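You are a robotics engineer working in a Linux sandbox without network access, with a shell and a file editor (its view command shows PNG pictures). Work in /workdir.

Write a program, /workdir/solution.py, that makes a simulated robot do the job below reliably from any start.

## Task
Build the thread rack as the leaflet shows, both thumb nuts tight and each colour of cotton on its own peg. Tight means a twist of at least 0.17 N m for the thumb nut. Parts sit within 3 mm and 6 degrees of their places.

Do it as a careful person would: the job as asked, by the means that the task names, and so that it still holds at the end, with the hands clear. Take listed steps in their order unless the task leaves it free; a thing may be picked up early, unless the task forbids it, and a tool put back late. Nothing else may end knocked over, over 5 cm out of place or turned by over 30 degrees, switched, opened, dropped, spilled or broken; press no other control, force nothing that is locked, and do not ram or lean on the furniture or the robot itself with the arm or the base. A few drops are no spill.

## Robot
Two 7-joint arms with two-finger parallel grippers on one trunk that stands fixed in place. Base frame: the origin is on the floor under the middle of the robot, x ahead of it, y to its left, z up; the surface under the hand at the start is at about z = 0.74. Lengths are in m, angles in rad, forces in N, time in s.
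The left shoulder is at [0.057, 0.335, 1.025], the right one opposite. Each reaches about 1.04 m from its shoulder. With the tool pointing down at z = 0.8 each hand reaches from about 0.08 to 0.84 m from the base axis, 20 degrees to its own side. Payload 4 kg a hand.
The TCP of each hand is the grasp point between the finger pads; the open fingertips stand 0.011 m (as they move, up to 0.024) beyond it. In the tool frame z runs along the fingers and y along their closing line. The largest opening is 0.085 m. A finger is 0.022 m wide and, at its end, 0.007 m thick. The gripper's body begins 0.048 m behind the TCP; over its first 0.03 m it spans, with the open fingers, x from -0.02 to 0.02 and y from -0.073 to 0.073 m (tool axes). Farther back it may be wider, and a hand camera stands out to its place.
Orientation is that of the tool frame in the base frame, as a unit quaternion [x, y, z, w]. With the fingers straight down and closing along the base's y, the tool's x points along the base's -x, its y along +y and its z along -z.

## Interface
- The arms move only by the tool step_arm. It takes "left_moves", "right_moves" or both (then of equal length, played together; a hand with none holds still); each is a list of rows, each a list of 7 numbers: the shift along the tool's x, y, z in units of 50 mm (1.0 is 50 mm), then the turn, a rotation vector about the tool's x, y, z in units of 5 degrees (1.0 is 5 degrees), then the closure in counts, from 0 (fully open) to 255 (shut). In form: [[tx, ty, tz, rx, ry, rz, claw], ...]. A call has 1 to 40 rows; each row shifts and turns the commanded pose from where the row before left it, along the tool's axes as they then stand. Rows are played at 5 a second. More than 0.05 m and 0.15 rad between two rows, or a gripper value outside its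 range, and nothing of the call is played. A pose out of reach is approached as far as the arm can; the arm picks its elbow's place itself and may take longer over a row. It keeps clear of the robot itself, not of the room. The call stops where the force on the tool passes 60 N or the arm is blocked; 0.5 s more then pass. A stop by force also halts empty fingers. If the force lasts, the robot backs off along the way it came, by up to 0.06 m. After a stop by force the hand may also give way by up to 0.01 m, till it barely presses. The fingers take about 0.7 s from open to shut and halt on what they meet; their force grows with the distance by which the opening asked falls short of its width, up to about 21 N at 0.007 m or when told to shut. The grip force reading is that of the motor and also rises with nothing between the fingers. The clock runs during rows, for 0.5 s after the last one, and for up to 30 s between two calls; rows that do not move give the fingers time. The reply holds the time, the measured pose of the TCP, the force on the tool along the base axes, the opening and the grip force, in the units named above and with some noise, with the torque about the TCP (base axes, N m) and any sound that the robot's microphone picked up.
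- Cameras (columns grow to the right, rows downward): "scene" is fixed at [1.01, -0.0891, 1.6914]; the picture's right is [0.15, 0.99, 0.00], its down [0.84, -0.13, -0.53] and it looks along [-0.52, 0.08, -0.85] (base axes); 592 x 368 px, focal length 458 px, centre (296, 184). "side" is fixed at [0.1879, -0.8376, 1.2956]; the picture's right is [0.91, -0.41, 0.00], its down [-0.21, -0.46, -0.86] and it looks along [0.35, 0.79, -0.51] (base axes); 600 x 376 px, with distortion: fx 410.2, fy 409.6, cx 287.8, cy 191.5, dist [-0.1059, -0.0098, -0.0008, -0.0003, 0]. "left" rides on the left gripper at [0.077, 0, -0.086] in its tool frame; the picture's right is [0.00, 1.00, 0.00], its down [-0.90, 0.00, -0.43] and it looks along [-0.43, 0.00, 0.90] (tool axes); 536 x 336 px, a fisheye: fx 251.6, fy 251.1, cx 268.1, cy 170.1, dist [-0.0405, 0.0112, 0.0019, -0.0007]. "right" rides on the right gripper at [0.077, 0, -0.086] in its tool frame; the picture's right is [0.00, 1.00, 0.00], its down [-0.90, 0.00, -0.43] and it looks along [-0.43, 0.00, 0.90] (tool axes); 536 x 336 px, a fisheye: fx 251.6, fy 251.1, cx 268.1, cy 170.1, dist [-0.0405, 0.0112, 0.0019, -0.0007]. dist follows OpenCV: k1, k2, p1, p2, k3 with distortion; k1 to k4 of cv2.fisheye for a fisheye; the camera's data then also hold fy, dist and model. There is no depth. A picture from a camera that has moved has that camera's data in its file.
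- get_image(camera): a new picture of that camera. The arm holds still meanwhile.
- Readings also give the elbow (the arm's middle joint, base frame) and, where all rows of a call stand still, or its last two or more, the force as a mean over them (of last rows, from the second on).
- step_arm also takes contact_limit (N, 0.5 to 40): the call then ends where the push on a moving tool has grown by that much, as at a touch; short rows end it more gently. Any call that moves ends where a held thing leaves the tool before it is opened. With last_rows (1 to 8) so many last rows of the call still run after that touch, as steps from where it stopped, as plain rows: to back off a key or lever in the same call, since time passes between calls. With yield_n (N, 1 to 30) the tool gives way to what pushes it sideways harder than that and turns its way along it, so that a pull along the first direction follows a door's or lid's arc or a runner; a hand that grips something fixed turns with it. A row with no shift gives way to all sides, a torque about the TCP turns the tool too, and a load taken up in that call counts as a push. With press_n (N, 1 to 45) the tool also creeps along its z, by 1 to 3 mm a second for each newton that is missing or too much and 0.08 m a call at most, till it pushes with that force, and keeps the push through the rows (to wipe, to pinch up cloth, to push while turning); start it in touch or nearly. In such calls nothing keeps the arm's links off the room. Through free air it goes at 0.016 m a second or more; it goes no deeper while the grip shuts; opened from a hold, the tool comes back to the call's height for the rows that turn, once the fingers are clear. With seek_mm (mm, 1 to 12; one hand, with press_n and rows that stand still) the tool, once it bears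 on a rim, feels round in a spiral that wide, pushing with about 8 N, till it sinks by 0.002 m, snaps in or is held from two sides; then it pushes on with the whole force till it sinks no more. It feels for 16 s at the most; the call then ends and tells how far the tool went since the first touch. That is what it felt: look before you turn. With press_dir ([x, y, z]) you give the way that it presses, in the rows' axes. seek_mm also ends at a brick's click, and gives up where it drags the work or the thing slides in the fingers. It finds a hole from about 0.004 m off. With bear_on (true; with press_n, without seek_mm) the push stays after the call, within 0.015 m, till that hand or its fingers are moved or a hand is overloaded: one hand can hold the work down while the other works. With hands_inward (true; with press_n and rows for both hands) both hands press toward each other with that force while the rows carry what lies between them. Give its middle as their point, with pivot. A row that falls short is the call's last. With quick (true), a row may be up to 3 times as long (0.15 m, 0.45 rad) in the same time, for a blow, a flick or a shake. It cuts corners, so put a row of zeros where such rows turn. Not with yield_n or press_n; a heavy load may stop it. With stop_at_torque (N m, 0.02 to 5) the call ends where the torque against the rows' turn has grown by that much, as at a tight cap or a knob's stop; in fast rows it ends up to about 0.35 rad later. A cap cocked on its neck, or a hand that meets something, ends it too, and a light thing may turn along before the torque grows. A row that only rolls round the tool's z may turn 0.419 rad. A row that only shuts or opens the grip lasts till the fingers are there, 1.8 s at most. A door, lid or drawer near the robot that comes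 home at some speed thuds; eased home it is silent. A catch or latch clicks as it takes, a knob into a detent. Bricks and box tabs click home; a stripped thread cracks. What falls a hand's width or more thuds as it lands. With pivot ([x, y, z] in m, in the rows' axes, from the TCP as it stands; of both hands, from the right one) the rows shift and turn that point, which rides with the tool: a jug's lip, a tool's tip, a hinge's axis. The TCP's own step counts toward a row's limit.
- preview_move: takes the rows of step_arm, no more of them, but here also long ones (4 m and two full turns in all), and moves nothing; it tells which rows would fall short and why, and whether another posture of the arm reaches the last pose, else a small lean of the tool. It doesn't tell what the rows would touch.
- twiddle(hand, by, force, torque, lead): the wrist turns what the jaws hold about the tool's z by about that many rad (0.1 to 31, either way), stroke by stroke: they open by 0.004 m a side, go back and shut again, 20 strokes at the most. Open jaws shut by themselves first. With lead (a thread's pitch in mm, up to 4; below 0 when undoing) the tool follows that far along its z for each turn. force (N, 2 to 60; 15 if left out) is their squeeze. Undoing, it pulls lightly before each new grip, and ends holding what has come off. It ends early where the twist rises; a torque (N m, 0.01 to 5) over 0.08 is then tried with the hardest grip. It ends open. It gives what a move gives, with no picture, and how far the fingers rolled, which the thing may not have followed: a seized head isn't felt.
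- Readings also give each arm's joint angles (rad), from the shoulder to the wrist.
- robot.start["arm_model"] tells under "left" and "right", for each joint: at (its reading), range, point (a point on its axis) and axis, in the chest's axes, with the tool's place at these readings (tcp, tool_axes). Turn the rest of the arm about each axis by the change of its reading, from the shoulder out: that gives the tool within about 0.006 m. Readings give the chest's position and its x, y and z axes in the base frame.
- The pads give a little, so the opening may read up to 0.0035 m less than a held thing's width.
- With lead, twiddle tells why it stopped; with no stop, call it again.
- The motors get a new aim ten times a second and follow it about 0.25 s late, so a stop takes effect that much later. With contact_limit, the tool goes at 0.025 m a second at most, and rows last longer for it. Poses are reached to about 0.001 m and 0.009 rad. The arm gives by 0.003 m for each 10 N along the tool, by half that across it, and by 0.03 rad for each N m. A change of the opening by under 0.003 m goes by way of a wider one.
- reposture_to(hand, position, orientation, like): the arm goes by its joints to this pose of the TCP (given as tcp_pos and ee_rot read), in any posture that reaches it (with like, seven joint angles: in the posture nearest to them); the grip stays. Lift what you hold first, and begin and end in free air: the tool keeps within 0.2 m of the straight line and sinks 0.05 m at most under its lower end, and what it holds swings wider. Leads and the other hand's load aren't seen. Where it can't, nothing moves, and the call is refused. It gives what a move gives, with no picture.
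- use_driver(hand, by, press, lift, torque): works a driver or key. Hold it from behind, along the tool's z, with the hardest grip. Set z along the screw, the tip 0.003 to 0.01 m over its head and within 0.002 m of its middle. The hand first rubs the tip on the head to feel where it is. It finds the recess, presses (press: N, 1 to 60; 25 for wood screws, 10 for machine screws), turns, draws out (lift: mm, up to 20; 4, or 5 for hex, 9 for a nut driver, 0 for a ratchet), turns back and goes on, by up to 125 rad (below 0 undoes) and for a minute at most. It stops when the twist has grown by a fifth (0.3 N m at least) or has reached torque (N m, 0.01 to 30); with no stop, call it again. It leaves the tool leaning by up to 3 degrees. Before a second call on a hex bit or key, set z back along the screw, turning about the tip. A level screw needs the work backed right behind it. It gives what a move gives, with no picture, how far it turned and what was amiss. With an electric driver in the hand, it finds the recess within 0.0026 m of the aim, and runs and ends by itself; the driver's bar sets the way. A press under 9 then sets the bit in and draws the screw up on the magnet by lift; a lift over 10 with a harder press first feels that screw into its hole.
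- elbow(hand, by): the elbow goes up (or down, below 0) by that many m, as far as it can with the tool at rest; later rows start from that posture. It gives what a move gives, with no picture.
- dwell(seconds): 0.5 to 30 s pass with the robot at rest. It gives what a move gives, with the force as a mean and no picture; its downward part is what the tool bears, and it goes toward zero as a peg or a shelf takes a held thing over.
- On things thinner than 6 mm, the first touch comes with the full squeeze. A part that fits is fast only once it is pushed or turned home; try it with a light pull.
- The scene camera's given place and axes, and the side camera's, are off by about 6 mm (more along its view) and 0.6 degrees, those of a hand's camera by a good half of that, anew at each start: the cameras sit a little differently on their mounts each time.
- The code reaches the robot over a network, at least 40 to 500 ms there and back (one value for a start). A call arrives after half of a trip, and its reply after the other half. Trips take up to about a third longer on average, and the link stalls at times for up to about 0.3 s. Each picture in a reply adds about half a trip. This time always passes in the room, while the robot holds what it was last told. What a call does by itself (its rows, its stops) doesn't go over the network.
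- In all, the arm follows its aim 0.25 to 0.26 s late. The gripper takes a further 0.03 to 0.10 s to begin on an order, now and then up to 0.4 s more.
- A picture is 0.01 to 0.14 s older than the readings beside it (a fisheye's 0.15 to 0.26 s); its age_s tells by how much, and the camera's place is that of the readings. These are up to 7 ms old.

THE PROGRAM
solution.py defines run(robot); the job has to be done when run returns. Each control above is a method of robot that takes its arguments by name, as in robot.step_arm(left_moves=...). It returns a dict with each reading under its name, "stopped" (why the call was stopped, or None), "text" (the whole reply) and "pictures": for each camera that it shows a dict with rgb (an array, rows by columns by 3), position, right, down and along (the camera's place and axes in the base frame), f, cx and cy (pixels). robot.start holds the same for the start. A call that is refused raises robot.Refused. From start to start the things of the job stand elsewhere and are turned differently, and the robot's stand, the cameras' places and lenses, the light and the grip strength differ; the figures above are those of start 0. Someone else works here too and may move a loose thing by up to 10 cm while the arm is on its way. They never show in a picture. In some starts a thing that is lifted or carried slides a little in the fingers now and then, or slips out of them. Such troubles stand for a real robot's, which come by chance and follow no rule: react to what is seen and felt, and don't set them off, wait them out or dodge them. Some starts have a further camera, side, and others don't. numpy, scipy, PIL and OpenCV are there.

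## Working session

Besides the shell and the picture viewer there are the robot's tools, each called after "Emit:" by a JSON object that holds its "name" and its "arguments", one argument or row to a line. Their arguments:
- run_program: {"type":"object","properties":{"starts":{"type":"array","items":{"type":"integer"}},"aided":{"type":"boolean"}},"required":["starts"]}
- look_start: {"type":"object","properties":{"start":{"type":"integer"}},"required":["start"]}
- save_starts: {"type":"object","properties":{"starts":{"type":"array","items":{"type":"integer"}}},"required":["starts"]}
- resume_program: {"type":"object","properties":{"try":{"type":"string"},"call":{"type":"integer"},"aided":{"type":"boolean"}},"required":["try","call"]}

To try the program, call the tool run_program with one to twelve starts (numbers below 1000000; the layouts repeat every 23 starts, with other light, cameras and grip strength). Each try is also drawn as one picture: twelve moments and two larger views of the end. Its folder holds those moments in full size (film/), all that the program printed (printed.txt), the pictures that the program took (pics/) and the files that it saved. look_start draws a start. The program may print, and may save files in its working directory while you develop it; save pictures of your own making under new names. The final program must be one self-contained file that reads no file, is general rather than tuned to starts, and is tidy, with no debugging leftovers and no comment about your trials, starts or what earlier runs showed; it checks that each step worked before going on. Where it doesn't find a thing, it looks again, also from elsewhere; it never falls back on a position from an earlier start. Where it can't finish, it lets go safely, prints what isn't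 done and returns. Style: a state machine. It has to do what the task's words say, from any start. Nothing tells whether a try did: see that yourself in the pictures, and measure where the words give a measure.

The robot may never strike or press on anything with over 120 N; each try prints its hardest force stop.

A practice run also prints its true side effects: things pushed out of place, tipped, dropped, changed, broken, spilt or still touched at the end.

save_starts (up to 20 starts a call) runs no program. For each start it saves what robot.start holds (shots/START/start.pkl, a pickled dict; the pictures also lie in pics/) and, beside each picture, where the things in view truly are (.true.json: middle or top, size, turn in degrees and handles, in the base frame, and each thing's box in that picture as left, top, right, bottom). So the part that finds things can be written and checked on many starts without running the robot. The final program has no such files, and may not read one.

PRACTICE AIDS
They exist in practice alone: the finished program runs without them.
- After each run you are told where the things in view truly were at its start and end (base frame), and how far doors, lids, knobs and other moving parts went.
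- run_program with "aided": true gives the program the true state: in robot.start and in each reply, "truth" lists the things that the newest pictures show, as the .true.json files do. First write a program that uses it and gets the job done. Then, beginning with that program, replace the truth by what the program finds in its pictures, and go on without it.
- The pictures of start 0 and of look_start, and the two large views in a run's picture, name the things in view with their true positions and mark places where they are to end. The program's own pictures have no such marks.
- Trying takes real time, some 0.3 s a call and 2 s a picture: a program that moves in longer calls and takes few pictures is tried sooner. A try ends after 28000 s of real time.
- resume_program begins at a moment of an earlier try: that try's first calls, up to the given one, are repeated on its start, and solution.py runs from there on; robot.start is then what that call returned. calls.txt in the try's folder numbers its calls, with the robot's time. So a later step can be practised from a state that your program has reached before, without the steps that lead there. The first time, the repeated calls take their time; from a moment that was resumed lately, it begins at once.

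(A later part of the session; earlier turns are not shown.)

```bash
cd /workdir; cat src/00_head.py src/01_dbg.py src/10_solids.py src/20_parts.py
```

```text
"""Builds the thread rack of the leaflet with two arms.

The hand cameras are calibrated on the holes of the kit, every part is found by fitting its
model to the edges in the pictures, and every grasp is chosen for reach and clearance.
A state machine (class Job) takes the leaflet's steps in order and checks each one.
"""
import contextlib
import functools
import itertools
from dataclasses import dataclass

import cv2
import numpy as np
from numpy.linalg import inv as inverse
from scipy import ndimage
from scipy.linalg import block_diag
from scipy.optimize import least_squares, linear_sum_assignment
from scipy.spatial.transform import Rotation

cv2.setNumThreads(1)

MM = 0.001
X, Y, Z = np.eye(3)


class Trouble(Exception):
    """A step did not work out; the state machine decides how to go on."""


class Blocked(Trouble):
    """A hand cannot get where it should; nothing has been touched."""


class Missing(Trouble):
    """No part that could serve is known."""


# ---------------------------------------------------------------- geometry

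def unit(v):
    v = np.asarray(v, float)
    return v / np.maximum(np.linalg.norm(v, axis=-1, keepdims=True), 1e-12)


def frame(origin=(0, 0, 0), axes=None):
    pose = np.eye(4)
    pose[:3, 3] = origin
    if axes is not None:
        pose[:3, :3] = axes
    return pose


def turn(vector):
    return frame(axes=cv2.Rodrigues(np.asarray(vector, float))[0])


def frame_zx(origin, z, x):
    """The pose with this z axis whose x axis is nearest to x."""
    z = unit(z)
    y = unit(np.cross(z, x))
    return frame(origin, np.column_stack([np.cross(y, z), y, z]))


def level_frame(origin, yaw):
    return frame(origin) @ turn(yaw * Z)


def apply(pose, points):
    return np.asarray(points) @ pose[:3, :3].T + pose[:3, 3]


def shifted(pose, by):
    return frame(pose[:3, 3] + by, pose[:3, :3])


def rotation_vector(pose):
    return Rotation.from_matrix(pose[:3, :3]).as_rotvec()


def gap(a, b):
    """Distance and angle between two poses."""
    cosine = (np.trace(a[:3, :3].T @ b[:3, :3]) - 1) / 2
    return np.linalg.norm(a[:3, 3] - b[:3, 3]), np.arccos(np.clip(cosine, -1, 1))


def between(a, b, share):
    pose = a @ turn(share * rotation_vector(inverse(a) @ b))
    pose[:3, 3] = a[:3, 3] + share * (b[:3, 3] - a[:3, 3])
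    return pose


def heading(angle):
    return np.array([np.cos(angle), np.sin(angle), 0.0])


def yaw_of(pose):
    return np.arctan2(pose[1, 0], pose[0, 0])


def tilt_of(pose):
    return np.arccos(np.clip(pose[2, 2], -1, 1))


def wrapped(angle):
    return (angle + np.pi) % (2 * np.pi) - np.pi


def across(direction):
    """Some unit vector at right angles to the direction."""
    return unit(np.cross(direction, X if abs(direction[0]) < 0.8 else Y))


def orientations(tilts, bearings, rolls):
    """Orientations whose z leans from straight down by the tilts."""
    return np.array([turn(tilt * heading(2 * np.pi * bearing / bearings)) @ turn(np.pi * Y)
                     @ turn(2 * np.pi * roll / rolls * Z)
                     for tilt in tilts for bearing in range(bearings if tilt else 1) for roll in range(rolls)])
np.set_printoptions(precision=1, suppress=True, linewidth=250)  # DBG
CLOCK = [0, 0, 0]  # DBG
def note(*words):  # DBG
    print("%6.1f c%d p%d" % tuple(CLOCK), *[("%.2f" % w if isinstance(w, (float, np.floating)) else w) for w in words], file=open("notes.txt", "a"))  # DBG
def deviation(a, b, axes=np.eye(4), shape=None):  # DBG
    middle = np.zeros(3) if shape is None else shape.middle  # DBG
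    return np.r_[(apply(b, middle) - apply(a, middle)) @ axes[:3, :3] / MM, np.degrees(rotation_vector(b @ inverse(a))) @ axes[:3, :3]]  # DBG

# ---------------------------------------------------------------- solids

@dataclass
class Solid:
    """A box, or a cylinder along its own z; a domed one shows no rim at its top."""
    pose: np.ndarray
    half: np.ndarray
    round: bool = False
    domed: bool = False

    def moved(self, pose):
        return Solid(pose @ self.pose, self.half, self.round)

    def corners(self):
        if self.round:
            ring = [heading(angle) for angle in np.arange(12) * np.pi / 6]
            return apply(self.pose, [(point + end * Z) * self.half for point in ring for end in (-1, 1)])
        return apply(self.pose, np.array(list(itertools.product((-1, 1), repeat=3))) * self.half)

    def balls(self):
        """Balls (x, y, z, radius) that fill it, and its corners as balls of no size."""
        radius = self.half.min()
        spans = [np.linspace(radius - half, half - radius, 1 + int(np.ceil(1.2 * (half - radius) / radius - 0.05)))
                 for half in self.half]
        centres = apply(self.pose, list(itertools.product(*spans)))
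        corners = self.corners()[:0 if self.round and radius < 4 * MM else None]
        return np.vstack([np.c_[centres, np.full(len(centres), radius)], np.c_[corners, np.zeros(len(corners))]])


def box(xs, ys, zs):
    """A box from its ranges in millimetres."""
    ranges = np.sort(np.array([xs, ys, zs], float), axis=1) * MM
    return Solid(frame(ranges.mean(axis=1)), (ranges[:, 1] - ranges[:, 0]) / 2)


def rod(x, y, zs, diameter, domed=False):
    """An upright cylinder, in millimetres."""
    radius = diameter / 2
    solid = box((x - radius, x + radius), (y - radius, y + radius), zs)
    return Solid(solid.pose, solid.half, True, domed)


def strut(start, end, width, thickness):
    """A link between two points (y, z), in millimetres."""
    start, end = np.r_[0, start] * MM, np.r_[0, end] * MM
    half = np.array([width * MM, thickness * MM, np.linalg.norm(end - start) + thickness * MM]) / 2
    return Solid(frame_zx((start + end) / 2, end - start, X), half)


class Solids:
    """Many solids, for questions of distance and of sight."""

    def __init__(self, solids):
        self.axes = np.array([solid.pose[:3, :3] for solid in solids]).reshape(-1, 3, 3)
        self.centres = np.array([solid.pose[:3, 3] for solid in solids]).reshape(-1, 3)
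        self.half = np.array([solid.half for solid in solids]).reshape(-1, 3)
        self.round = np.array([solid.round for solid in solids], bool)
        self.extent = np.einsum("nij,nj->ni", np.abs(self.axes), self.half)

    def distance(self, balls, within=0.04):
        """The gap between each ball (x, y, z, radius) and the nearest solid, up to a limit."""
        result = np.full(len(balls), within)
        low, high = balls[:, :3] - balls[:, 3:] - within, balls[:, :3] + balls[:, 3:] + within
        near = np.all((self.centres + self.extent > low.min(0)) & (self.centres - self.extent < high.max(0)), axis=1)
        order = np.argsort(low[:, 2])
        low, high = low[order].T.copy(), high[order].T.copy()
        for index in np.flatnonzero(near):
            least, most = self.centres[index] - self.extent[index], self.centres[index] + self.extent[index]
            end = np.searchsorted(low[2], most[2])
            close = order[:end][(low[0, :end] < most[0]) & (high[0, :end] > least[0])
                                & (low[1, :end] < most[1]) & (high[1, :end] > least[1])]
            if not len(close):
                continue
            local = (balls[close, :3] - self.centres[index]) @ self.axes[index]
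            beyond = np.abs(local) - self.half[index]
            if self.round[index]:
                beyond = np.c_[np.hypot(local[:, 0], local[:, 1]) - self.half[index, 0], beyond[:, 2]]
            signed = np.linalg.norm(np.maximum(beyond, 0), axis=1) + np.minimum(beyond.max(axis=1), 0)
            result[close] = np.minimum(result[close], signed - balls[close, 3])
        return result

    def hide(self, eye, points, grow=-0.15 * MM):
        """Which points cannot be seen from the eye."""
        rays, towards = unit(points - eye), self.centres - eye
        ranges = np.linalg.norm(points - eye, axis=1)
        along = rays @ towards.T
        size = np.linalg.norm(self.half, axis=1) + 2 * max(grow, 0)
        ray, solid = np.nonzero((np.sum(towards ** 2, axis=1) - along ** 2 < size ** 2)
                                & (along - size < ranges[:, None]))
        start = np.einsum("ni,nij->nj", -towards, self.axes)[solid]
        step = np.einsum("ni,nij->nj", rays[ray], self.axes[solid]) + 1e-12
        half = self.half[solid] + grow
        first, second = (-half - start) / step, (half - start) / step
        enter, leave = np.minimum(first, second).max(axis=1), np.maximum(first, second).min(axis=1)
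        flat = np.sum(step[:, :2] ** 2, axis=1)
        middle = -np.sum(start[:, :2] * step[:, :2], axis=1) / flat
        chord = middle ** 2 - (np.sum(start[:, :2] ** 2, axis=1) - half[:, 0] ** 2) / flat
        chord = np.where(self.round[solid], np.sign(chord) * np.sqrt(np.abs(chord)), np.inf)
        enter, leave = np.maximum(enter, middle - chord), np.minimum(leave, middle + chord)
        hidden = np.zeros(len(points), bool)
        hidden[ray[(enter < leave) & (leave > 0) & (enter < ranges[ray])]] = True
        return hidden


def as_balls(points):
    return np.c_[points, np.zeros(len(points))]


# ---------------------------------------------------------------- the hand

def fingertip(opening):
    """How far the fingertips stand beyond the tool's point."""
    return np.sqrt(0.05715 ** 2 - (opening / 2 - 0.0049) ** 2) - 0.0324


def finger_solids(opening):
    half, tip = opening / 2 / MM, fingertip(opening) / MM
    knuckle = (58 + 0.1 * half, -64 - 0.55 * half)
    finger = [box((-11, 11), (half, half + 7.5), (tip - 38, tip)),
              box((-14, 14), (half, half + 14), (tip - 50, tip - 36)),
              strut((half + 8, tip - 47), (half + 24, tip - 51), 28, 14),
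              strut((half + 24, tip - 51), knuckle, 24, 14),
              strut((half + 8, tip - 47), (13, -78), 39, 14)]
    return finger + [solid.moved(turn(np.pi * Z)) for solid in finger]


PALM = [box((-16, 16), (-40, 40), (-100, -58))]
HOUSING = [rod(0, 0, (-300, -95), 78), box((-56, -30), (-20, 20), (-120, -84)),
           box((65, 100), (-15, 15), (-114, -82)), box((35, 80), (-45, 45), (-170, -128))]


@functools.lru_cache(maxsize=None)
def hand_balls(millimetres):
    """Balls for the hand at this opening, with more to spare the farther they are from the fingertips."""
    balls = np.vstack([solid.balls() for solid in finger_solids(millimetres * MM) + PALM + HOUSING])
    balls[:, 3] += np.clip(-0.06 * balls[:, 2], 0, 5 * MM)
    return balls


# ---------------------------------------------------------------- the kit

class Shape:
    """A kind of thing: its solids, the edges that it shows and the ways in which it can lie."""

    def __init__(self, name, solids, holes=(), spacing=6, turns=1, two_ended=False):
        self.name, self.solids, self.turns = name, solids, turns
        self.body = Solids(solids)
        self.corners = np.vstack([solid.corners() for solid in solids])
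        self.middle = (self.corners.min(axis=0) + self.corners.max(axis=0)) / 2
        self.size = np.linalg.norm(self.corners - self.middle, axis=1).max()
        self.symmetries = [turn(2 * np.pi * index / turns * Z) for index in range(turns)]
        if two_ended:
            flip = frame(self.middle) @ turn(np.pi * X) @ frame(-self.middle)
            self.symmetries += [flip @ symmetry for symmetry in self.symmetries]
        self.symmetries = np.array(self.symmetries)
        edges, flanks = [], []
        for solid in solids:
            if solid.round:
                centre, (radius, _, half) = solid.pose[:3, 3], solid.half
                edges += [self.rim(centre + end * half * Z, radius) for end in ((-1,) if solid.domed else (-1, 1))]
                flanks += [[*(centre + height * Z), radius, side] for height in self.spread(half, min(spacing, 4) * MM)
                           for side in (-1, 1) if height < half - solid.domed * radius]
            else:
                edges += self.box_edges(solid, spacing * MM)
        edges = np.vstack(edges)
        holes = [self.rim(np.array(hole[:3]) * MM, hole[3] / 2 * MM) for hole in holes]
        self.edges = np.vstack([edges[self.is_crease(edges)], *holes])
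        self.flanks = np.array(flanks).reshape(-1, 5)

    def balls(self):
        return np.vstack([solid.balls() for solid in self.solids])

    def core(self):
        """Points spread through the inside."""
        low, high = self.corners.min(axis=0), self.corners.max(axis=0)
        points = np.array(list(itertools.product(*[middle + self.spread(half, max(half / 6, 4 * MM))
                                                   for middle, half in zip(self.middle, (high - low) / 2)])))
        return np.vstack([points[self.body.distance(as_balls(points)) < 0], self.body.centres])

    @staticmethod
    def spread(half, spacing):
        count = max(1, int(round(2 * half / spacing)))
        return (np.arange(count) + 0.5) / count * 2 * half - half

    @staticmethod
    def rim(centre, radius):
        """Rows of point, direction and outward normal round a level circle."""
        count = 12 if radius < 5 * MM else 24
        outward = np.array([heading(angle) for angle in (np.arange(count) + 0.5) * 2 * np.pi / count])
        return np.c_[centre + radius * outward, np.cross(Z, outward), outward]

    def box_edges(self, solid, spacing):
        edges = []
        for along, first, second in ((X, Y, Z), (Y, Z, X), (Z, X, Y)):
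            if along @ solid.half < 1.5 * MM:
                continue
            for one, other in itertools.product((-1, 1), repeat=2):
                corner = solid.pose[:3, 3] + (one * first + other * second) * solid.half
                edges.append([[*(corner + at * along), *along, *first]
                              for at in self.spread(along @ solid.half, spacing)])
        return edges

    def is_crease(self, edges):
        """True edges have one or three of the four quarters round them filled."""
        points, normal = edges[:, :3], edges[:, 6:]
        other = np.cross(edges[:, 3:6], normal)
        filled = sum(self.body.distance(as_balls(points + 0.1 * MM * (a * normal + b * other))) < 0
                     for a, b in itertools.product((-1, 1), repeat=2))
        return filled % 2 == 1

    def outline(self, eye):
        """Points and directions of the edges and outlines that show from the eye, in own axes."""
        axis, radius, side = self.flanks[:, :3], self.flanks[:, 3:4], self.flanks[:, 4:]
        towards = (eye - axis) * [1, 1, 0]
        share = radius / np.maximum(np.linalg.norm(towards, axis=1, keepdims=True), 1e-9)
        sideways = side * np.sqrt(np.maximum(1 - share ** 2, 0)) * np.cross(Z, unit(towards))
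        flanks = (axis + radius * (share * unit(towards) + sideways))[share[:, 0] < 0.5]
        points = np.vstack([self.edges[:, :3], flanks])
        directions = np.vstack([self.edges[:, 3:6], np.tile(Z, (len(flanks), 1))])
        shown = ~self.body.hide(eye, points)
        return points[shown], directions[shown]

    def resting(self, pose, level):
        """The pose moved up or down until the lowest point is at this level."""
        return shifted(pose, (level - apply(pose, self.corners)[:, 2].min()) * Z)


@dataclass(eq=False)
class Thing:
    shape: Shape
    pose: np.ndarray
    score: float = 0.0
    seen: int = 0
    colour: str = ""
    placed: bool = False

    @property
    def centre(self):
        return apply(self.pose, self.shape.middle)

    @property
    def solids(self):
        return [solid.moved(self.pose) for solid in self.shape.solids]

    def __str__(self):
        return f"{self.colour} {self.shape.name}".strip()


TABLE, BOARD_HEIGHT = 0.74, 16 * MM
STEPS = ((-66, 30), (-14, 58), (38, 86))
KIT_SLOTS = (67.5, 124.5)
PEGS = (-66, -22, 22, 66)
SLOT_X, SLOT_FLOOR, SLOT_TOP = 100, 12, 22
STUD_Y, POST_TOP, STUD_TOP = 78, 160, 181
RAIL_TOP, PEG_TOP, DOWEL, BAR_TOP = 12, 38, 19, 10
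NUT_HEAD = (6.5, 17.3)

BASE = Shape("base", [
    box((-120, 120), (-100, 100), (0, SLOT_FLOOR)), box((-94.5, 94.5), (-100, 100), (SLOT_FLOOR, SLOT_TOP)),
    *[box((s * 105.5, s * 120), (-100, 100), (SLOT_FLOOR, SLOT_TOP)) for s in (-1, 1)],
    *[box((s * 94.5, s * 105.5), (t * 90.5, t * 100), (SLOT_FLOOR, SLOT_TOP)) for s in (-1, 1) for t in (-1, 1)],
    box((-85, 85), (-60, 90), (SLOT_TOP, 26)), box((-35, 35), (-98, -84), (SLOT_TOP, 22.6))], spacing=9)
BOARD = Shape("board", [box((-150, 150), (-120, 120), (0, 16))], spacing=10, turns=2)
SLOTTED = Shape("slotted board", [
    box((-150, 150), (-120, 120), (0, 6)), *[box((-150, 150), (t * 90.5, t * 120), (6, 16)) for t in (-1, 1)],
    *[box(span, (-90.5, 90.5), (6, 16)) for span in ((-150, 61.5), (73.5, 118.5), (130.5, 150))]], spacing=10)
PINS = Shape("board's pins", [rod(x, y, (16, 26), 5.6) for x in (6, 64, 122) for y in (-87, -29, 29, 87)])
SIDE = Shape("side", [
    *[box((-5, 5), span, (0, top)) for span, (_, top) in zip(((-90, -40), (-40, 12), (12, 66)), STEPS)],
    box((-5, 5), (66, 90), (0, POST_TOP)),
    *[rod(0, y, (top, top + DOWEL), 5.6, True) for y, top in STEPS], rod(0, STUD_Y, (POST_TOP, STUD_TOP), 5.7)])
SIDES = Shape("sides in their slots", [Solid(shifted(solid.pose, (x - np.mean(KIT_SLOTS)) * MM * X), solid.half, solid.round, solid.domed)
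                                       for x in KIT_SLOTS for solid in SIDE.solids], spacing=9)
RAIL = Shape("rail", [box((-110, 110), (-17, 17), (0, RAIL_TOP)),
                      *[rod(x, 0, (RAIL_TOP, PEG_TOP), 5.6, True) for x in PEGS]],
             holes=[(x, 0, z, 7) for x in (-SLOT_X, SLOT_X) for z in (0, RAIL_TOP)], spacing=7, turns=2)
BAR = Shape("tie bar", [box((-114, 114), (-11, 11), (0, BAR_TOP))],
            holes=[(x, 0, z, 7) for x in (-SLOT_X, SLOT_X) for z in (0, BAR_TOP)], turns=2, two_ended=True)
REEL = Shape("reel", [rod(0, 0, (0, 5), 26), rod(0, 0, (5, 35), 25.2), rod(0, 0, (35, 40), 26)],
             holes=[(0, 0, z, 7.2) for z in (0, 40)], turns=24, two_ended=True)
NUT = Shape("thumb nut", [rod(0, 0, (0, NUT_HEAD[0]), 15.6), rod(0, 0, NUT_HEAD, 26)], holes=[(0, 0, 0, 5.8)], turns=24)
LEAFLET = Shape("leaflet", [box((-210, 210), (0, 297), (-1, 0))], spacing=12)


def lying(shape, ways, heights):
    """Poses from turns about x and y (degrees) and heights of the lowest point (millimetres)."""
    return [shape.resting(turn(np.radians(pitch) * Y) @ turn(np.radians(roll) * X), TABLE + height * MM)
            for roll, pitch in ways for height in heights]


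UPRIGHT, ON_EDGE, UPSIDE_DOWN = [(0, 0)], [(90, 0)], [(180, 0)]
LEVELS = (0, 16, 26)
RESTS = {
    BASE: lying(BASE, UPRIGHT, [0]),
    BOARD: lying(BOARD, UPRIGHT, [0]),
    LEAFLET: lying(LEAFLET, [(60, 0)], [4]),
    SIDES: lying(SIDES, UPRIGHT, [6]),
    SIDE: lying(SIDE, UPRIGHT, (6, 12, *LEVELS)) + lying(SIDE, [(0, 90), (0, -90)], (*LEVELS, 8))
    + lying(SIDE, itertools.product((0, 4, -4), (15, -15)), [6]) + lying(SIDE, [(0, 80), (0, -80)], (0, 16)),
    RAIL: lying(RAIL, UPRIGHT, (16, 0)) + lying(RAIL, [(0, 6), (27, 0), (14, 0), (12, 5), (-12, 5), (42, 0)], [0])
    + lying(RAIL, UPRIGHT, [26]) + lying(RAIL, [(90, 0), (135, 0)], LEVELS),
    BAR: lying(BAR, UPRIGHT, (16, 0, 26)) + lying(BAR, [(0, 7), (30, 0), (0, 3), (90, 0)], (0, 16)),
    REEL: lying(REEL, UPRIGHT + ON_EDGE, LEVELS) + lying(REEL, [(55, 0), (72, 0), (30, 0)], (0, 16)),
    NUT: lying(NUT, UPRIGHT + UPSIDE_DOWN, LEVELS) + lying(NUT, [(135, 0), (45, 0), (90, 0)], (0, 16)),
}
```

```bash
cd /workdir; cat src/40_arm.py src/50_motion.py
```

```text
# ---------------------------------------------------------------- arms

FULL_OPENING = 0.085
ROW_SHIFT, ROW_TURN = 0.045, 0.14
SHORT = "out of reach"


def claw_for(opening):
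    return float(np.clip(255 * (1 - opening / (FULL_OPENING + 0.001)), 0, 255))


class Arm:
    """One arm: its readings, its kinematics and its plain moves."""

    def __init__(self, rig, name):
        self.rig, self.name = rig, name
        self.model = rig.robot.start["arm_model"][name]
        self.chest = np.array(rig.reply["chest position"], float)
        points = np.array(self.model["point"])
        self.shoulder = self.chest + [points[0][0], points[0][1], points[1][2]]
        self.upper = np.linalg.norm(points[3] - points[1])
        self.fore = np.linalg.norm(points[5] - points[3])
        self.tool = np.linalg.norm(np.array(self.model["tcp"]) - points[5])
        self.roll_sign = np.sign(np.dot(self.model["axis"][6], self.model["tool_axes"][2]))
        self.offset, self.skew = np.zeros(3), np.eye(3)
        self.claw = 0.0
        self.aim = self.pose

    def reading(self, key):
        return np.array(self.rig.reply[f"{self.name}_{key}"], float)

    @property
    def pose(self):
        """The tool's pose: its reading, less the error that the last picture's data showed."""
        axes = Rotation.from_quat(self.reading("ee_rot")).as_matrix()
        return frame(self.reading("tcp_pos") + self.offset, self.skew @ axes)

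    @property
    def opening(self):
        return float(self.reading("opening"))

    @property
    def roll(self):
        """The last joint's angle about the tool's z."""
        return self.roll_sign * self.reading("joint angles")[6]

    @property
    def force(self):
        steady = f"{self.name}_mean force" in self.rig.reply
        return self.reading("mean force" if steady else "force")

    def adopt(self, pose):
        """Takes the tool's pose from a picture, which gives it more exactly than the reading."""
        before = self.pose
        self.offset = pose[:3, 3] - self.reading("tcp_pos")
        self.skew = pose[:3, :3] @ Rotation.from_quat(self.reading("ee_rot")).as_matrix().T
        self.aim = self.aim @ inverse(before) @ pose

    # kinematics

    def posture(self, poses):
        """For poses (n, 4, 4), with the elbow up: spare reach, wrist bend, last joint, elbow, wrist."""
        tool_x, tool_z = poses[:, :3, 0], poses[:, :3, 2]
        wrist = poses[:, :3, 3] - self.tool * tool_z
        length = np.linalg.norm(wrist - self.shoulder, axis=1)
        out = unit(wrist - self.shoulder)
        hinge = unit(np.cross(Z, out))
        used = np.minimum(length, self.upper + self.fore - 1e-6)
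        along = (self.upper ** 2 - self.fore ** 2 + used ** 2) / (2 * used)
        rise = np.sqrt(np.maximum(self.upper ** 2 - along ** 2, 0))
        elbow = self.shoulder + along[:, None] * out + rise[:, None] * np.cross(out, hinge)
        forearm = unit(wrist - elbow)
        bend = np.arccos(np.clip(np.sum(forearm * tool_z, axis=1), -1, 1))
        pin = unit(np.cross(forearm, tool_z))
        pin *= np.where(np.sum(pin * hinge, axis=1) < -0.5, -1, 1)[:, None]
        zero = np.cross(tool_z, pin)
        roll = np.arctan2(np.sum(np.cross(zero, tool_x) * tool_z, axis=1), np.sum(zero * tool_x, axis=1))
        spare = np.minimum(self.upper + self.fore - length, length - 0.27)
        return spare, bend, roll, elbow, wrist

    @property
    def is_twisted(self):
        """Whether the arm has got into another posture than the one that its moves are planned for."""
        _, bend, roll, _, _ = self.posture(self.pose[None])
        return bend[0] > 0.3 and abs(self.roll - roll[0]) > 1.2

    def forward(self, joints):
        pose = np.eye(4)
        for angle, at, point, axis in zip(joints, self.model["at"], self.model["point"], self.model["axis"]):
            pose = pose @ frame(point) @ turn(unit(axis) * (angle - at)) @ frame(-np.array(point))
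        return frame(self.chest) @ pose @ frame(self.model["tcp"], np.array(self.model["tool_axes"]).T)

    def elbow_up_joints(self, pose):
        _, bend, roll, _, wrist = self.posture(pose[None])
        out = wrist[0] - self.shoulder
        swing = np.arctan2(out[1], out[0]) * np.sign(self.model["axis"][0][2])

        def miss(joints):
            error = inverse(pose) @ self.forward(joints)
            return np.r_[error[:3, 3], 0.3 * rotation_vector(error), joints[2]]

        return least_squares(miss, [swing, 0.5, 0, 1.3, 0, bend[0], self.roll_sign * roll[0]]).x

    def strain(self, poses):
        """What the poses cost the arm; infinite where it cannot take them."""
        spare, bend, roll, _, _ = self.posture(poses)
        cost = (2 * np.exp(-np.abs(spare) / 0.02) + 4 * np.exp(-np.abs(spare) / 0.004) + np.exp((bend - 2.0) / 0.12)
                + 1.5 * np.exp(-bend / 0.2) + np.exp((np.abs(roll) - 2.7) / 0.3))
        return np.where((spare > 1.5 * MM) & (bend < 1.99) & (np.abs(roll) < 2.8), cost, np.inf)

    def polar(self, pose):
        """The wrist's bearing, distance and height from the shoulder, the tool's z as seen that way, and its roll."""
        out = pose[:3, 3] - self.tool * pose[:3, 2] - self.shoulder
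        bearing = np.arctan2(out[1], out[0])
        seen = turn(-bearing * Z) @ pose
        roll = yaw_of(inverse(frame_zx(0 * Z, seen[:3, 2], np.cross(seen[:3, 2], Y))) @ seen)
        return np.array([bearing, np.hypot(out[0], out[1]), out[2], *seen[:3, 2], roll])

    def from_polar(self, polar):
        bearing, distance, height, *tool_z, roll = polar
        seen = frame_zx([distance, 0, height] + self.tool * unit(tool_z), tool_z, np.cross(tool_z, Y))
        return level_frame(self.shoulder, bearing) @ seen @ turn(roll * Z)

    def sweep(self, start, goal, spacing=0.025):
        """Poses on the way round the shoulder to the goal, rolling the way that the last joint allows."""
        first, last = self.polar(start), self.polar(goal)
        for polar, pose in ((first, start), (last, goal)):
            roll = self.posture(pose[None])[2][0]
            polar[6] = roll + wrapped(polar[6] - roll) if abs(polar[6]) > 1.8 and abs(roll) > 1.8 else polar[6]
        if abs(first[6]) > 2.0 and gap(start, self.pose)[1] < 0.5:
            first[6] = self.roll + wrapped(first[6] - self.roll)
        change = np.abs(last - first)
        length = max(gap(start, goal)[0], 0.17 * (change[6] + change[0]), 0.2 * np.linalg.norm(change[3:6]))
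        return np.array([self.from_polar(first + share * (last - first))
                         for share in np.linspace(0, 1, 2 + int(length / spacing))])

    def raised(self, poses, lift):
        """The poses lifted, and moved in or out where that would take them out of reach."""
        out = poses[:, :3, 3] - self.tool * poses[:, :3, 2] - self.shoulder
        length, distance = np.linalg.norm(out, axis=1), np.hypot(out[:, 0], out[:, 1])
        least, most = (np.sqrt(np.maximum(limit ** 2 - (out[:, 2] + lift) ** 2, 0.01))
                       for limit in (np.minimum(length, 0.3), np.maximum(length, self.upper + self.fore - 0.015)))
        poses = poses.copy()
        poses[:, :2, 3] += out[:, :2] * (np.clip(distance, least, most) / distance - 1)[:, None]
        poses[:, 2, 3] += lift
        return poses

    # moves

    def rows(self, poses, step, turning):
        """Rows that pass along the poses at an even pace; step is a row's length, for all poses or for each."""
        poses = [self.aim, *poses]
        legs = np.array([gap(a, b) for a, b in zip(poses, poses[1:])])
        clock = np.r_[0, np.cumsum(np.maximum(legs[:, 0] / step, legs[:, 1] / turning) + 1e-6)]
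        rows, at = [], self.aim
        for place in np.interp(np.linspace(0, clock[-1], 2 + int(clock[-1]))[1:], clock, np.arange(len(poses))):
            leg = min(int(place), len(legs) - 1)
            following = between(poses[leg], poses[leg + 1], place - leg)
            change = inverse(at) @ following
            rows.append([*(change[:3, 3] / 0.05).tolist(),
                         *(np.degrees(rotation_vector(change)) / 5).tolist(), self.claw])
            at = following
        return rows

    def still(self, count):
        return [[0.0] * 6 + [self.claw] for _ in range(count)]

    def play(self, rows, **options):
        """Plays rows; returns why the arm was stopped, or None."""
        for first in range(0, len(rows), 40):
            reply = self.rig.call("step_arm", **{f"{self.name}_moves": rows[first:first + 40]}, **options)
            if reply["stopped"] or SHORT in reply["text"]:
                return reply["stopped"] or SHORT
        return None

    def follow(self, poses, step=ROW_SHIFT, rest=1, wait=0, turning=ROW_TURN, **options):
        """Moves through the poses, between so many still rows; returns why the arm was stopped, or None."""
        stopped = self.play(self.still(wait) + self.rows(poses, step, turning) + self.still(rest), **options)
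        if not stopped and self.is_at(poses[-1]):
            self.aim = between(poses[-1], self.pose, 0.25)
        else:
            self.aim = poses[-1] if not stopped and self.is_pressing else self.pose
        return stopped

    @property
    def is_pressing(self):
        return np.linalg.norm(self.force) > 6

    def is_at(self, pose, distance=6 * MM, angle=0.04):
        return bool(np.all(np.array(gap(self.pose, pose)) < [distance, angle]))

    def set_opening(self, opening):
        self.claw = claw_for(opening)
        self.play(self.still(1))

    def shut(self):
        self.claw = 255.0
        self.play(self.still(1))

    def special(self, control, **arguments):
        """A control that leaves the tool at a pose of its own choosing."""
        reply = self.rig.call(control, hand=self.name, **arguments)
        self.aim = self.pose
        return reply

    def reposture(self, pose):
        """Goes by the joints to the pose, with the elbow up."""
        self.special("reposture_to", position=(pose[:3, 3] - self.offset).tolist(),
                     orientation=Rotation.from_matrix(pose[:3, :3]).as_quat().tolist(),
                     like=self.elbow_up_joints(pose).tolist())


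# ---------------------------------------------------------------- moving among things

LIFTS = np.arange(14) * 0.025
ROOM = 0.04
MAST = rod(-66, 0, (700, 1700), 80)
REFUGES = ((1.35, 0.36, 0, 0), (1.1, 0.75, 0.1, 1.2), (0.5, 0.7, 0.1, 1.1), (0.5, 0.5, 0.05, 0.5), (-0.3, 0.55, 0.05, 0.5))
GAZES = orientations((0, 0.3, 0.6, 0.9, 1.2), 12, 12)


def cheapest_levels(toll):
    """For each station the level of the cheapest way that climbs at the first and comes down at the last."""
    total, choices = np.cumsum(toll[0]), []
    for station in toll[1:]:
        options = np.array([np.r_[np.inf, total[:-1]] + 0.4, total, np.r_[total[1:], np.inf] + 0.4])
        choices.append(options.argmin(axis=0) - 1)
        total = options.min(axis=0) + station
    levels = [np.argmin(total + np.cumsum(toll[-1]) - toll[-1])]
    for choice in choices[::-1]:
        levels.append(levels[-1] + choice[levels[-1]])
    return levels[::-1]


class Load:
    """A thing between the fingers; its hold is its pose in the tool's axes."""

    # How far the hold may be off: across the pads, along their closing line, and upward.
    FIRM = (1.0, 0.6, 0.06), (0.008, 0.002, 0.008)
    SLID = (1.0, 0.6, 8), (0.008, 0.002, 0.008)
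    SWUNG = (0.5, 0.6, 6), (0.015, 0.2, 0.015)

    def __init__(self, thing, jaws, hold, upward):
        self.thing, self.jaws, self.hold, self.anchor = thing, jaws, hold, hold
        self.origin, self.grasp, self.upward, self.best = thing.pose, thing.pose @ inverse(hold), upward, 0.55

    @property
    def grips(self):
        return Grips(inverse(self.hold)[None], self.jaws[None], np.zeros(1))

    def put_back(self):
        """Where the thing would rest, as it is held now, if the hand went back to where it took it."""
        shape = self.thing.shape
        return shape.resting(self.grasp @ self.hold, apply(self.origin, shape.corners)[:, 2].min())

    def below(self, tool):
        """Where the thing would be if it had fallen from the tool at this pose, as high as it was taken from."""
        pose = tool @ self.hold
        if np.linalg.norm((pose - self.origin)[:2, 3]) < 0.02:
            return Thing(self.thing.shape, self.origin)
        return Thing(self.thing.shape, shifted(pose, (self.origin - pose)[2, 3] * Z))

    def fitted(self, view, others, hold, upward, freedom, reaches):
        trial = Thing(self.thing.shape, view.tool @ hold)
        axes = frame_zx(0 * Z, upward * [1, 0, 1], np.cross(Y, upward))
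        return fit(trial, [view], others, leeway(*freedom, view.tool @ axes, trial.centre), reaches)

    def slid(self, view, others, firm):
        """The thing as the picture shows it if it has plainly slid down or, being long, swung; else None."""
        shape, upward = self.thing.shape, view.tool[2, :3]
        long, down = shape.size > 0.05, -unit(upward * [1, 0, 1])
        slides = [(0, 0)] if long else []
        if firm.score < 0.8 * self.best and shape is not NUT:
            slides = itertools.product(np.arange(-4, 25, 4) * MM, (0, -0.15, 0.15) if long else (0,))
        trials = [self.fitted(view, others, frame(drop * down) @ turn(pitch * Y) @ self.anchor, upward,
                              self.SWUNG if long else self.SLID, (6, 3, 2)) for drop, pitch in slides]
        best = max((trial for trial in trials if trial.seen > 20 and (long or gap(trial.pose, firm.pose)[0] > 4 * MM)),
                   key=lambda trial: trial.score, default=firm)
        note("hold", self.thing, "firm", firm.score, firm.seen, deviation(view.tool @ self.anchor, firm.pose, view.tool, shape), "SLID" if best.score > max(firm.score + (0.08 if long else 0.1), 0.3) else "loose", best.score, best.seen, deviation(view.tool @ self.anchor, best.pose, view.tool, shape))  # DBG
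        return best if best.score > max(firm.score + (0.08 if long else 0.1), 0.3) else None

    def measure(self, view, others):
        """Brings the hold up to date by a picture."""
        firm = self.fitted(view, others, self.anchor, self.upward, self.FIRM, (4, 2))
        slid = self.slid(view, others, firm)
        if slid:
            self.anchor = inverse(view.tool) @ slid.pose
        if slid or firm.score > 0.6 * self.best:
            seen = slid or firm
            self.hold, self.best = inverse(view.tool) @ seen.pose, max(self.best, seen.score)
        self.thing.pose = view.tool @ self.hold
        view.load = Solids([solid.moved(self.hold) for solid in self.thing.shape.solids])


class Hand(Arm):
    """An arm with its camera and its load, which keeps clear of what has been found."""

    def __init__(self, rig, name):
        super().__init__(rig, name)
        self.camera, self.side, self.load = Camera(), np.sign(self.shoulder[1]), None

    @property
    def other(self):
        return next(hand for hand in self.rig.hands if hand is not self)

    def look(self):
        view = View(self.rig.picture(self.name), self.camera, self.opening)
        self.adopt(view.tool)
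        if self.load:
            self.load.measure(view, self.rig.things)
        return view

    def obstacles(self, *without):
        trunk = [MAST, *(rod(*hand.shoulder[:2] / MM, (600, 1100), 130) for hand in self.rig.hands)]
        return Solids([solid for thing in self.rig.things if thing not in without for solid in thing.solids] + trunk)

    def body(self, opening, hold=None, shape=None):
        """Balls, in the tool's axes, for the hand and what it holds."""
        balls = hand_balls(int(round(np.clip(opening, 0, FULL_OPENING) / MM)))
        if hold is None:
            return balls
        return np.vstack([balls, np.c_[apply(hold, shape.balls[:, :3]), shape.balls[:, 3]]])

    def own_body(self):
        if self.load:
            return self.body(self.opening, self.load.hold, self.load.thing.shape)
        return self.body((1 - self.claw / 255) * FULL_OPENING)

    def clearance(self, poses, body, obstacles):
        """For each pose the least gap to an obstacle, and the height of the lowest point over the floor."""
        _, _, _, elbow, wrist = self.posture(poses)
        forearm = wrist[:, None] + np.linspace(0, 1, 5)[:, None] * (elbow - wrist)[:, None]
        centres = np.concatenate([body[:, :3] @ poses[:, :3, :3].transpose(0, 2, 1) + poses[:, None, :3, 3], forearm], 1)
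        radii = np.broadcast_to(np.r_[body[:, 3], [0.06] * 5], centres.shape[:2])
        gaps = obstacles.distance(np.c_[centres.reshape(-1, 3), radii.ravel()], ROOM).reshape(radii.shape)
        return gaps.min(axis=1), (centres[..., 2] - radii).min(axis=1) - self.rig.floor

    def route(self, goal):
        """The lowest roomy way to the goal, and the clearance along it."""
        sweep = self.sweep(self.aim, goal)
        poses = np.stack([self.raised(sweep, lift) for lift in LIFTS], axis=1)
        gaps, height = self.clearance(poses.reshape(-1, 4, 4), self.own_body(), self.obstacles())
        gaps = np.minimum(gaps, height)
        toll = (1 + 40 * (1 - gaps / ROOM) ** 4 + 1000 * (gaps < 0) + 4 * np.clip(1 - height / 0.08, 0, 1)
                + 100 * np.isinf(self.strain(poses.reshape(-1, 4, 4)))).reshape(poses.shape[:2])
        levels = cheapest_levels(toll)
        cells = ([(0, level) for level in range(levels[0])] + list(enumerate(levels))
                 + [(len(sweep) - 1, level) for level in range(levels[-1])[::-1]])
        stations, levels = np.array(cells).T
        gaps = gaps.reshape(toll.shape)[stations, levels]
        if gaps.min() < min(gaps[0], gaps[-1], 0) - 2 * MM:
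            raise Blocked(f"there is no free way for the {self.name} hand")
        return poses[stations, levels], gaps

    def travel(self, poses, gaps):
        """Passes along poses, slowly where there is little room or the wrist is nearly straight; True if it arrives.

        The elbow tends to swing aside and down as the tool leans, so it is seen to on the way.
        """
        pace = np.clip(ndimage.minimum_filter1d(self.posture(poses)[1], 3) / 0.6, 0.5, 1)
        steps = pace * np.clip(1.2 * gaps, 0.012, ROW_SHIFT)
        leaning = np.cumsum(np.linalg.norm(np.diff(poses[:, :3, 2], axis=0, prepend=self.aim[None, :3, 2]), axis=1))
        for part in np.split(np.arange(len(poses)), 1 + np.flatnonzero(np.diff(leaning // 0.45))):
            self.straighten(0.1)
            stopped = self.follow(poses[part], steps[part], turning=pace[part] * ROW_TURN)
            if stopped not in (None, SHORT) or self.is_pressing:
                self.follow(self.raised(self.pose[None], 0.03), 0.012)
                raise Trouble(f"the {self.name} hand was stopped on its way: {stopped or 'it touches something'}")
            if stopped:
                break
        return self.is_at(poses[-1])

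    def go(self, goal):
        """Goes over and round things to a pose in free air; it makes sure of its place before it comes near them."""
        for remedy in (self.straighten, self.start_afresh, self.straighten, None):
            poses, gaps = self.route(goal)
            stage = 1 + max(np.flatnonzero(gaps > 0.85 * ROOM), default=0)
            legs = (slice(1, stage), slice(stage, None)) if 4 < stage < len(poses) else (slice(1, None),)
            gaps = ndimage.minimum_filter1d(gaps, 3)
            if all(self.travel(poses[leg], gaps[leg]) for leg in legs):
                return
            note("not there", self.name, deviation(goal, self.pose), self.reading("joint angles"))  # DBG
            if remedy:
                remedy()
        raise Blocked(f"the {self.name} hand did not reach its goal")

    def rise(self, height):
        if self.aim[2, 3] < height - 0.01:
            self.follow(self.raised(self.aim[None], height - self.aim[2, 3]), 0.03)

    def start_afresh(self):
        """Rises clear of everything and takes the usual posture, in the first stance that the joints can swing to."""
        height = self.berth[2, 3] + 0.1 * bool(self.load)
        note("afresh", self.name, self.reading("joint angles"))  # DBG
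        self.rise(height)
        if abs(self.roll) > 2.7:
            self.follow([self.aim @ turn(-0.8 * np.sign(self.roll) * Z)])
            self.rise(height)
        if self.pose[2, 3] < height - 0.12:
            return
        for bearing, distance, above, pitch in REFUGES:
            with contextlib.suppress(Trouble):
                self.reposture(self.stance(bearing * self.side, distance, height + above, pitch))
                return

    def straighten(self, allowed=0.015):
        """Brings the elbow back up where it has drifted aside."""
        sunk = self.posture(self.pose[None])[3][0, 2] - self.reading("elbow")[2]
        if sunk > allowed:
            self.special("elbow", by=min(float(sunk), 0.3))
            note("elbow", self.name, sunk, self.posture(self.pose[None])[3][0, 2] - self.reading("elbow")[2], self.reading("joint angles"))  # DBG

    def stance(self, bearing, distance, height, pitch=0.0):
        """A pose by the tool's bearing and distance from the shoulder, with the camera on the far side."""
        out = heading(bearing)
        position = self.shoulder * [1, 1, 0] + distance * out + height * Z
        return frame_zx(position, np.sin(pitch) * out - np.cos(pitch) * Z, out + Z)

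    @property
    def berth(self):
        """The pose out to the side in which the arm leaves the table to the other one."""
        return self.stance(1.35 * self.side, 0.36, 1.15)

    @property
    def is_parked(self):
        return self.is_at(self.berth, 0.02, 0.1)

    def untwist(self):
        if self.is_twisted:
            self.start_afresh()

    def park(self):
        if not self.is_parked:
            self.untwist()
            self.go(self.berth)

    def get_ready(self):
        """Sends the other hand out of the way, and sees to its own posture."""
        self.other.park()
        self.untwist()

    def effort(self, poses):
        """About how many seconds it takes to get to each pose."""
        roll = np.abs(self.posture(poses)[2] - self.posture(self.aim[None])[2])
        lean = np.linalg.norm(poses[:, :3, 2] - self.aim[:3, 2], axis=1)
        return np.maximum(np.linalg.norm(poses[:, :3, 3] - self.aim[:3, 3], axis=1) / 0.2, np.hypot(roll, lean) / 0.7)

    def viewpoints(self, point, distance, flattest=1.0):
        """Poses that aim the camera at the point from this distance, and what they cost the arm."""
        cameras = GAZES @ self.camera.mount
        poses = GAZES.copy()
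        poses[:, :3, 3] = point - distance * cameras[:, :3, 2] - cameras[:, :3, 3]
        slant = np.arccos(-cameras[:, 2, 2])
        cost = self.strain(poses)
        usable = (slant <= flattest) & (cost < 1.5)
        return poses[usable], cost[usable]

    def first_free(self, poses, cost, margin=0.025):
        """The cheapest of the poses at which the hand has room, or None."""
        order, body, obstacles = np.argsort(cost), self.own_body(), self.obstacles()
        for first in range(0, len(order), 40):
            batch = poses[order[first:first + 40]]
            gaps, height = self.clearance(batch, body, obstacles)
            free = np.flatnonzero((gaps >= margin) & (height > 0.06))
            if len(free):
                return batch[free[0]]
        return None

    def outlook(self, point, distance, earlier=(), **slants):
        """A free pose that shows the point: near at hand, from above, and unlike the earlier ones."""
        for farther in (1, 1.2, 1.5, 2):
            poses, cost = self.viewpoints(point, farther * distance, **slants)
            gaze = poses[:, :3, :3] @ self.camera.mount[:3, 2]
            cost = cost + 0.12 * self.effort(poses) + 2 * (1 + gaze[:, 2])
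            for pose in earlier:
                cost += 3 * np.exp(-np.linalg.norm(gaze - pose[:3, :3] @ self.camera.mount[:3, 2], axis=1) / 0.4)
                cost += np.exp(-np.linalg.norm(poses[:, :3, 0] - pose[:3, 0], axis=1) / 0.8)
            pose = self.first_free(poses, cost)
            if pose is not None:
                return pose
        return None

    def handicap(self, point):
        """How awkward it is for this hand to look at the point."""
        poses, cost = self.viewpoints(point, 0.32)
        return np.min(cost + 2 * (1 + poses[:, 2, :3] @ self.camera.mount[:3, 2]), initial=9) \
            + 0.3 * np.linalg.norm(point - self.shoulder)


class Rig:
    """The robot with its newest readings, and the things that have been found."""

    def __init__(self, robot):
        self.robot, self.reply, self.things = robot, robot.start, []
        self.floor, self.area, self.ground = TABLE, None, None
        self.attempt, self.shunned = [], []
        self.hands = [Hand(self, name) for name in ("left", "right")]

    def call(self, control, **arguments):
        try:
            self.reply = getattr(self.robot, control)(**arguments)
        except self.robot.Refused as refusal:
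            raise Trouble(f"{control} was refused: {refusal}") from None
        return self.reply

    def picture(self, camera):
        return self.robot.get_image(camera=camera)["pictures"][camera]

    def all(self, *shapes):
        return [thing for thing in self.things if thing.shape in shapes]
```

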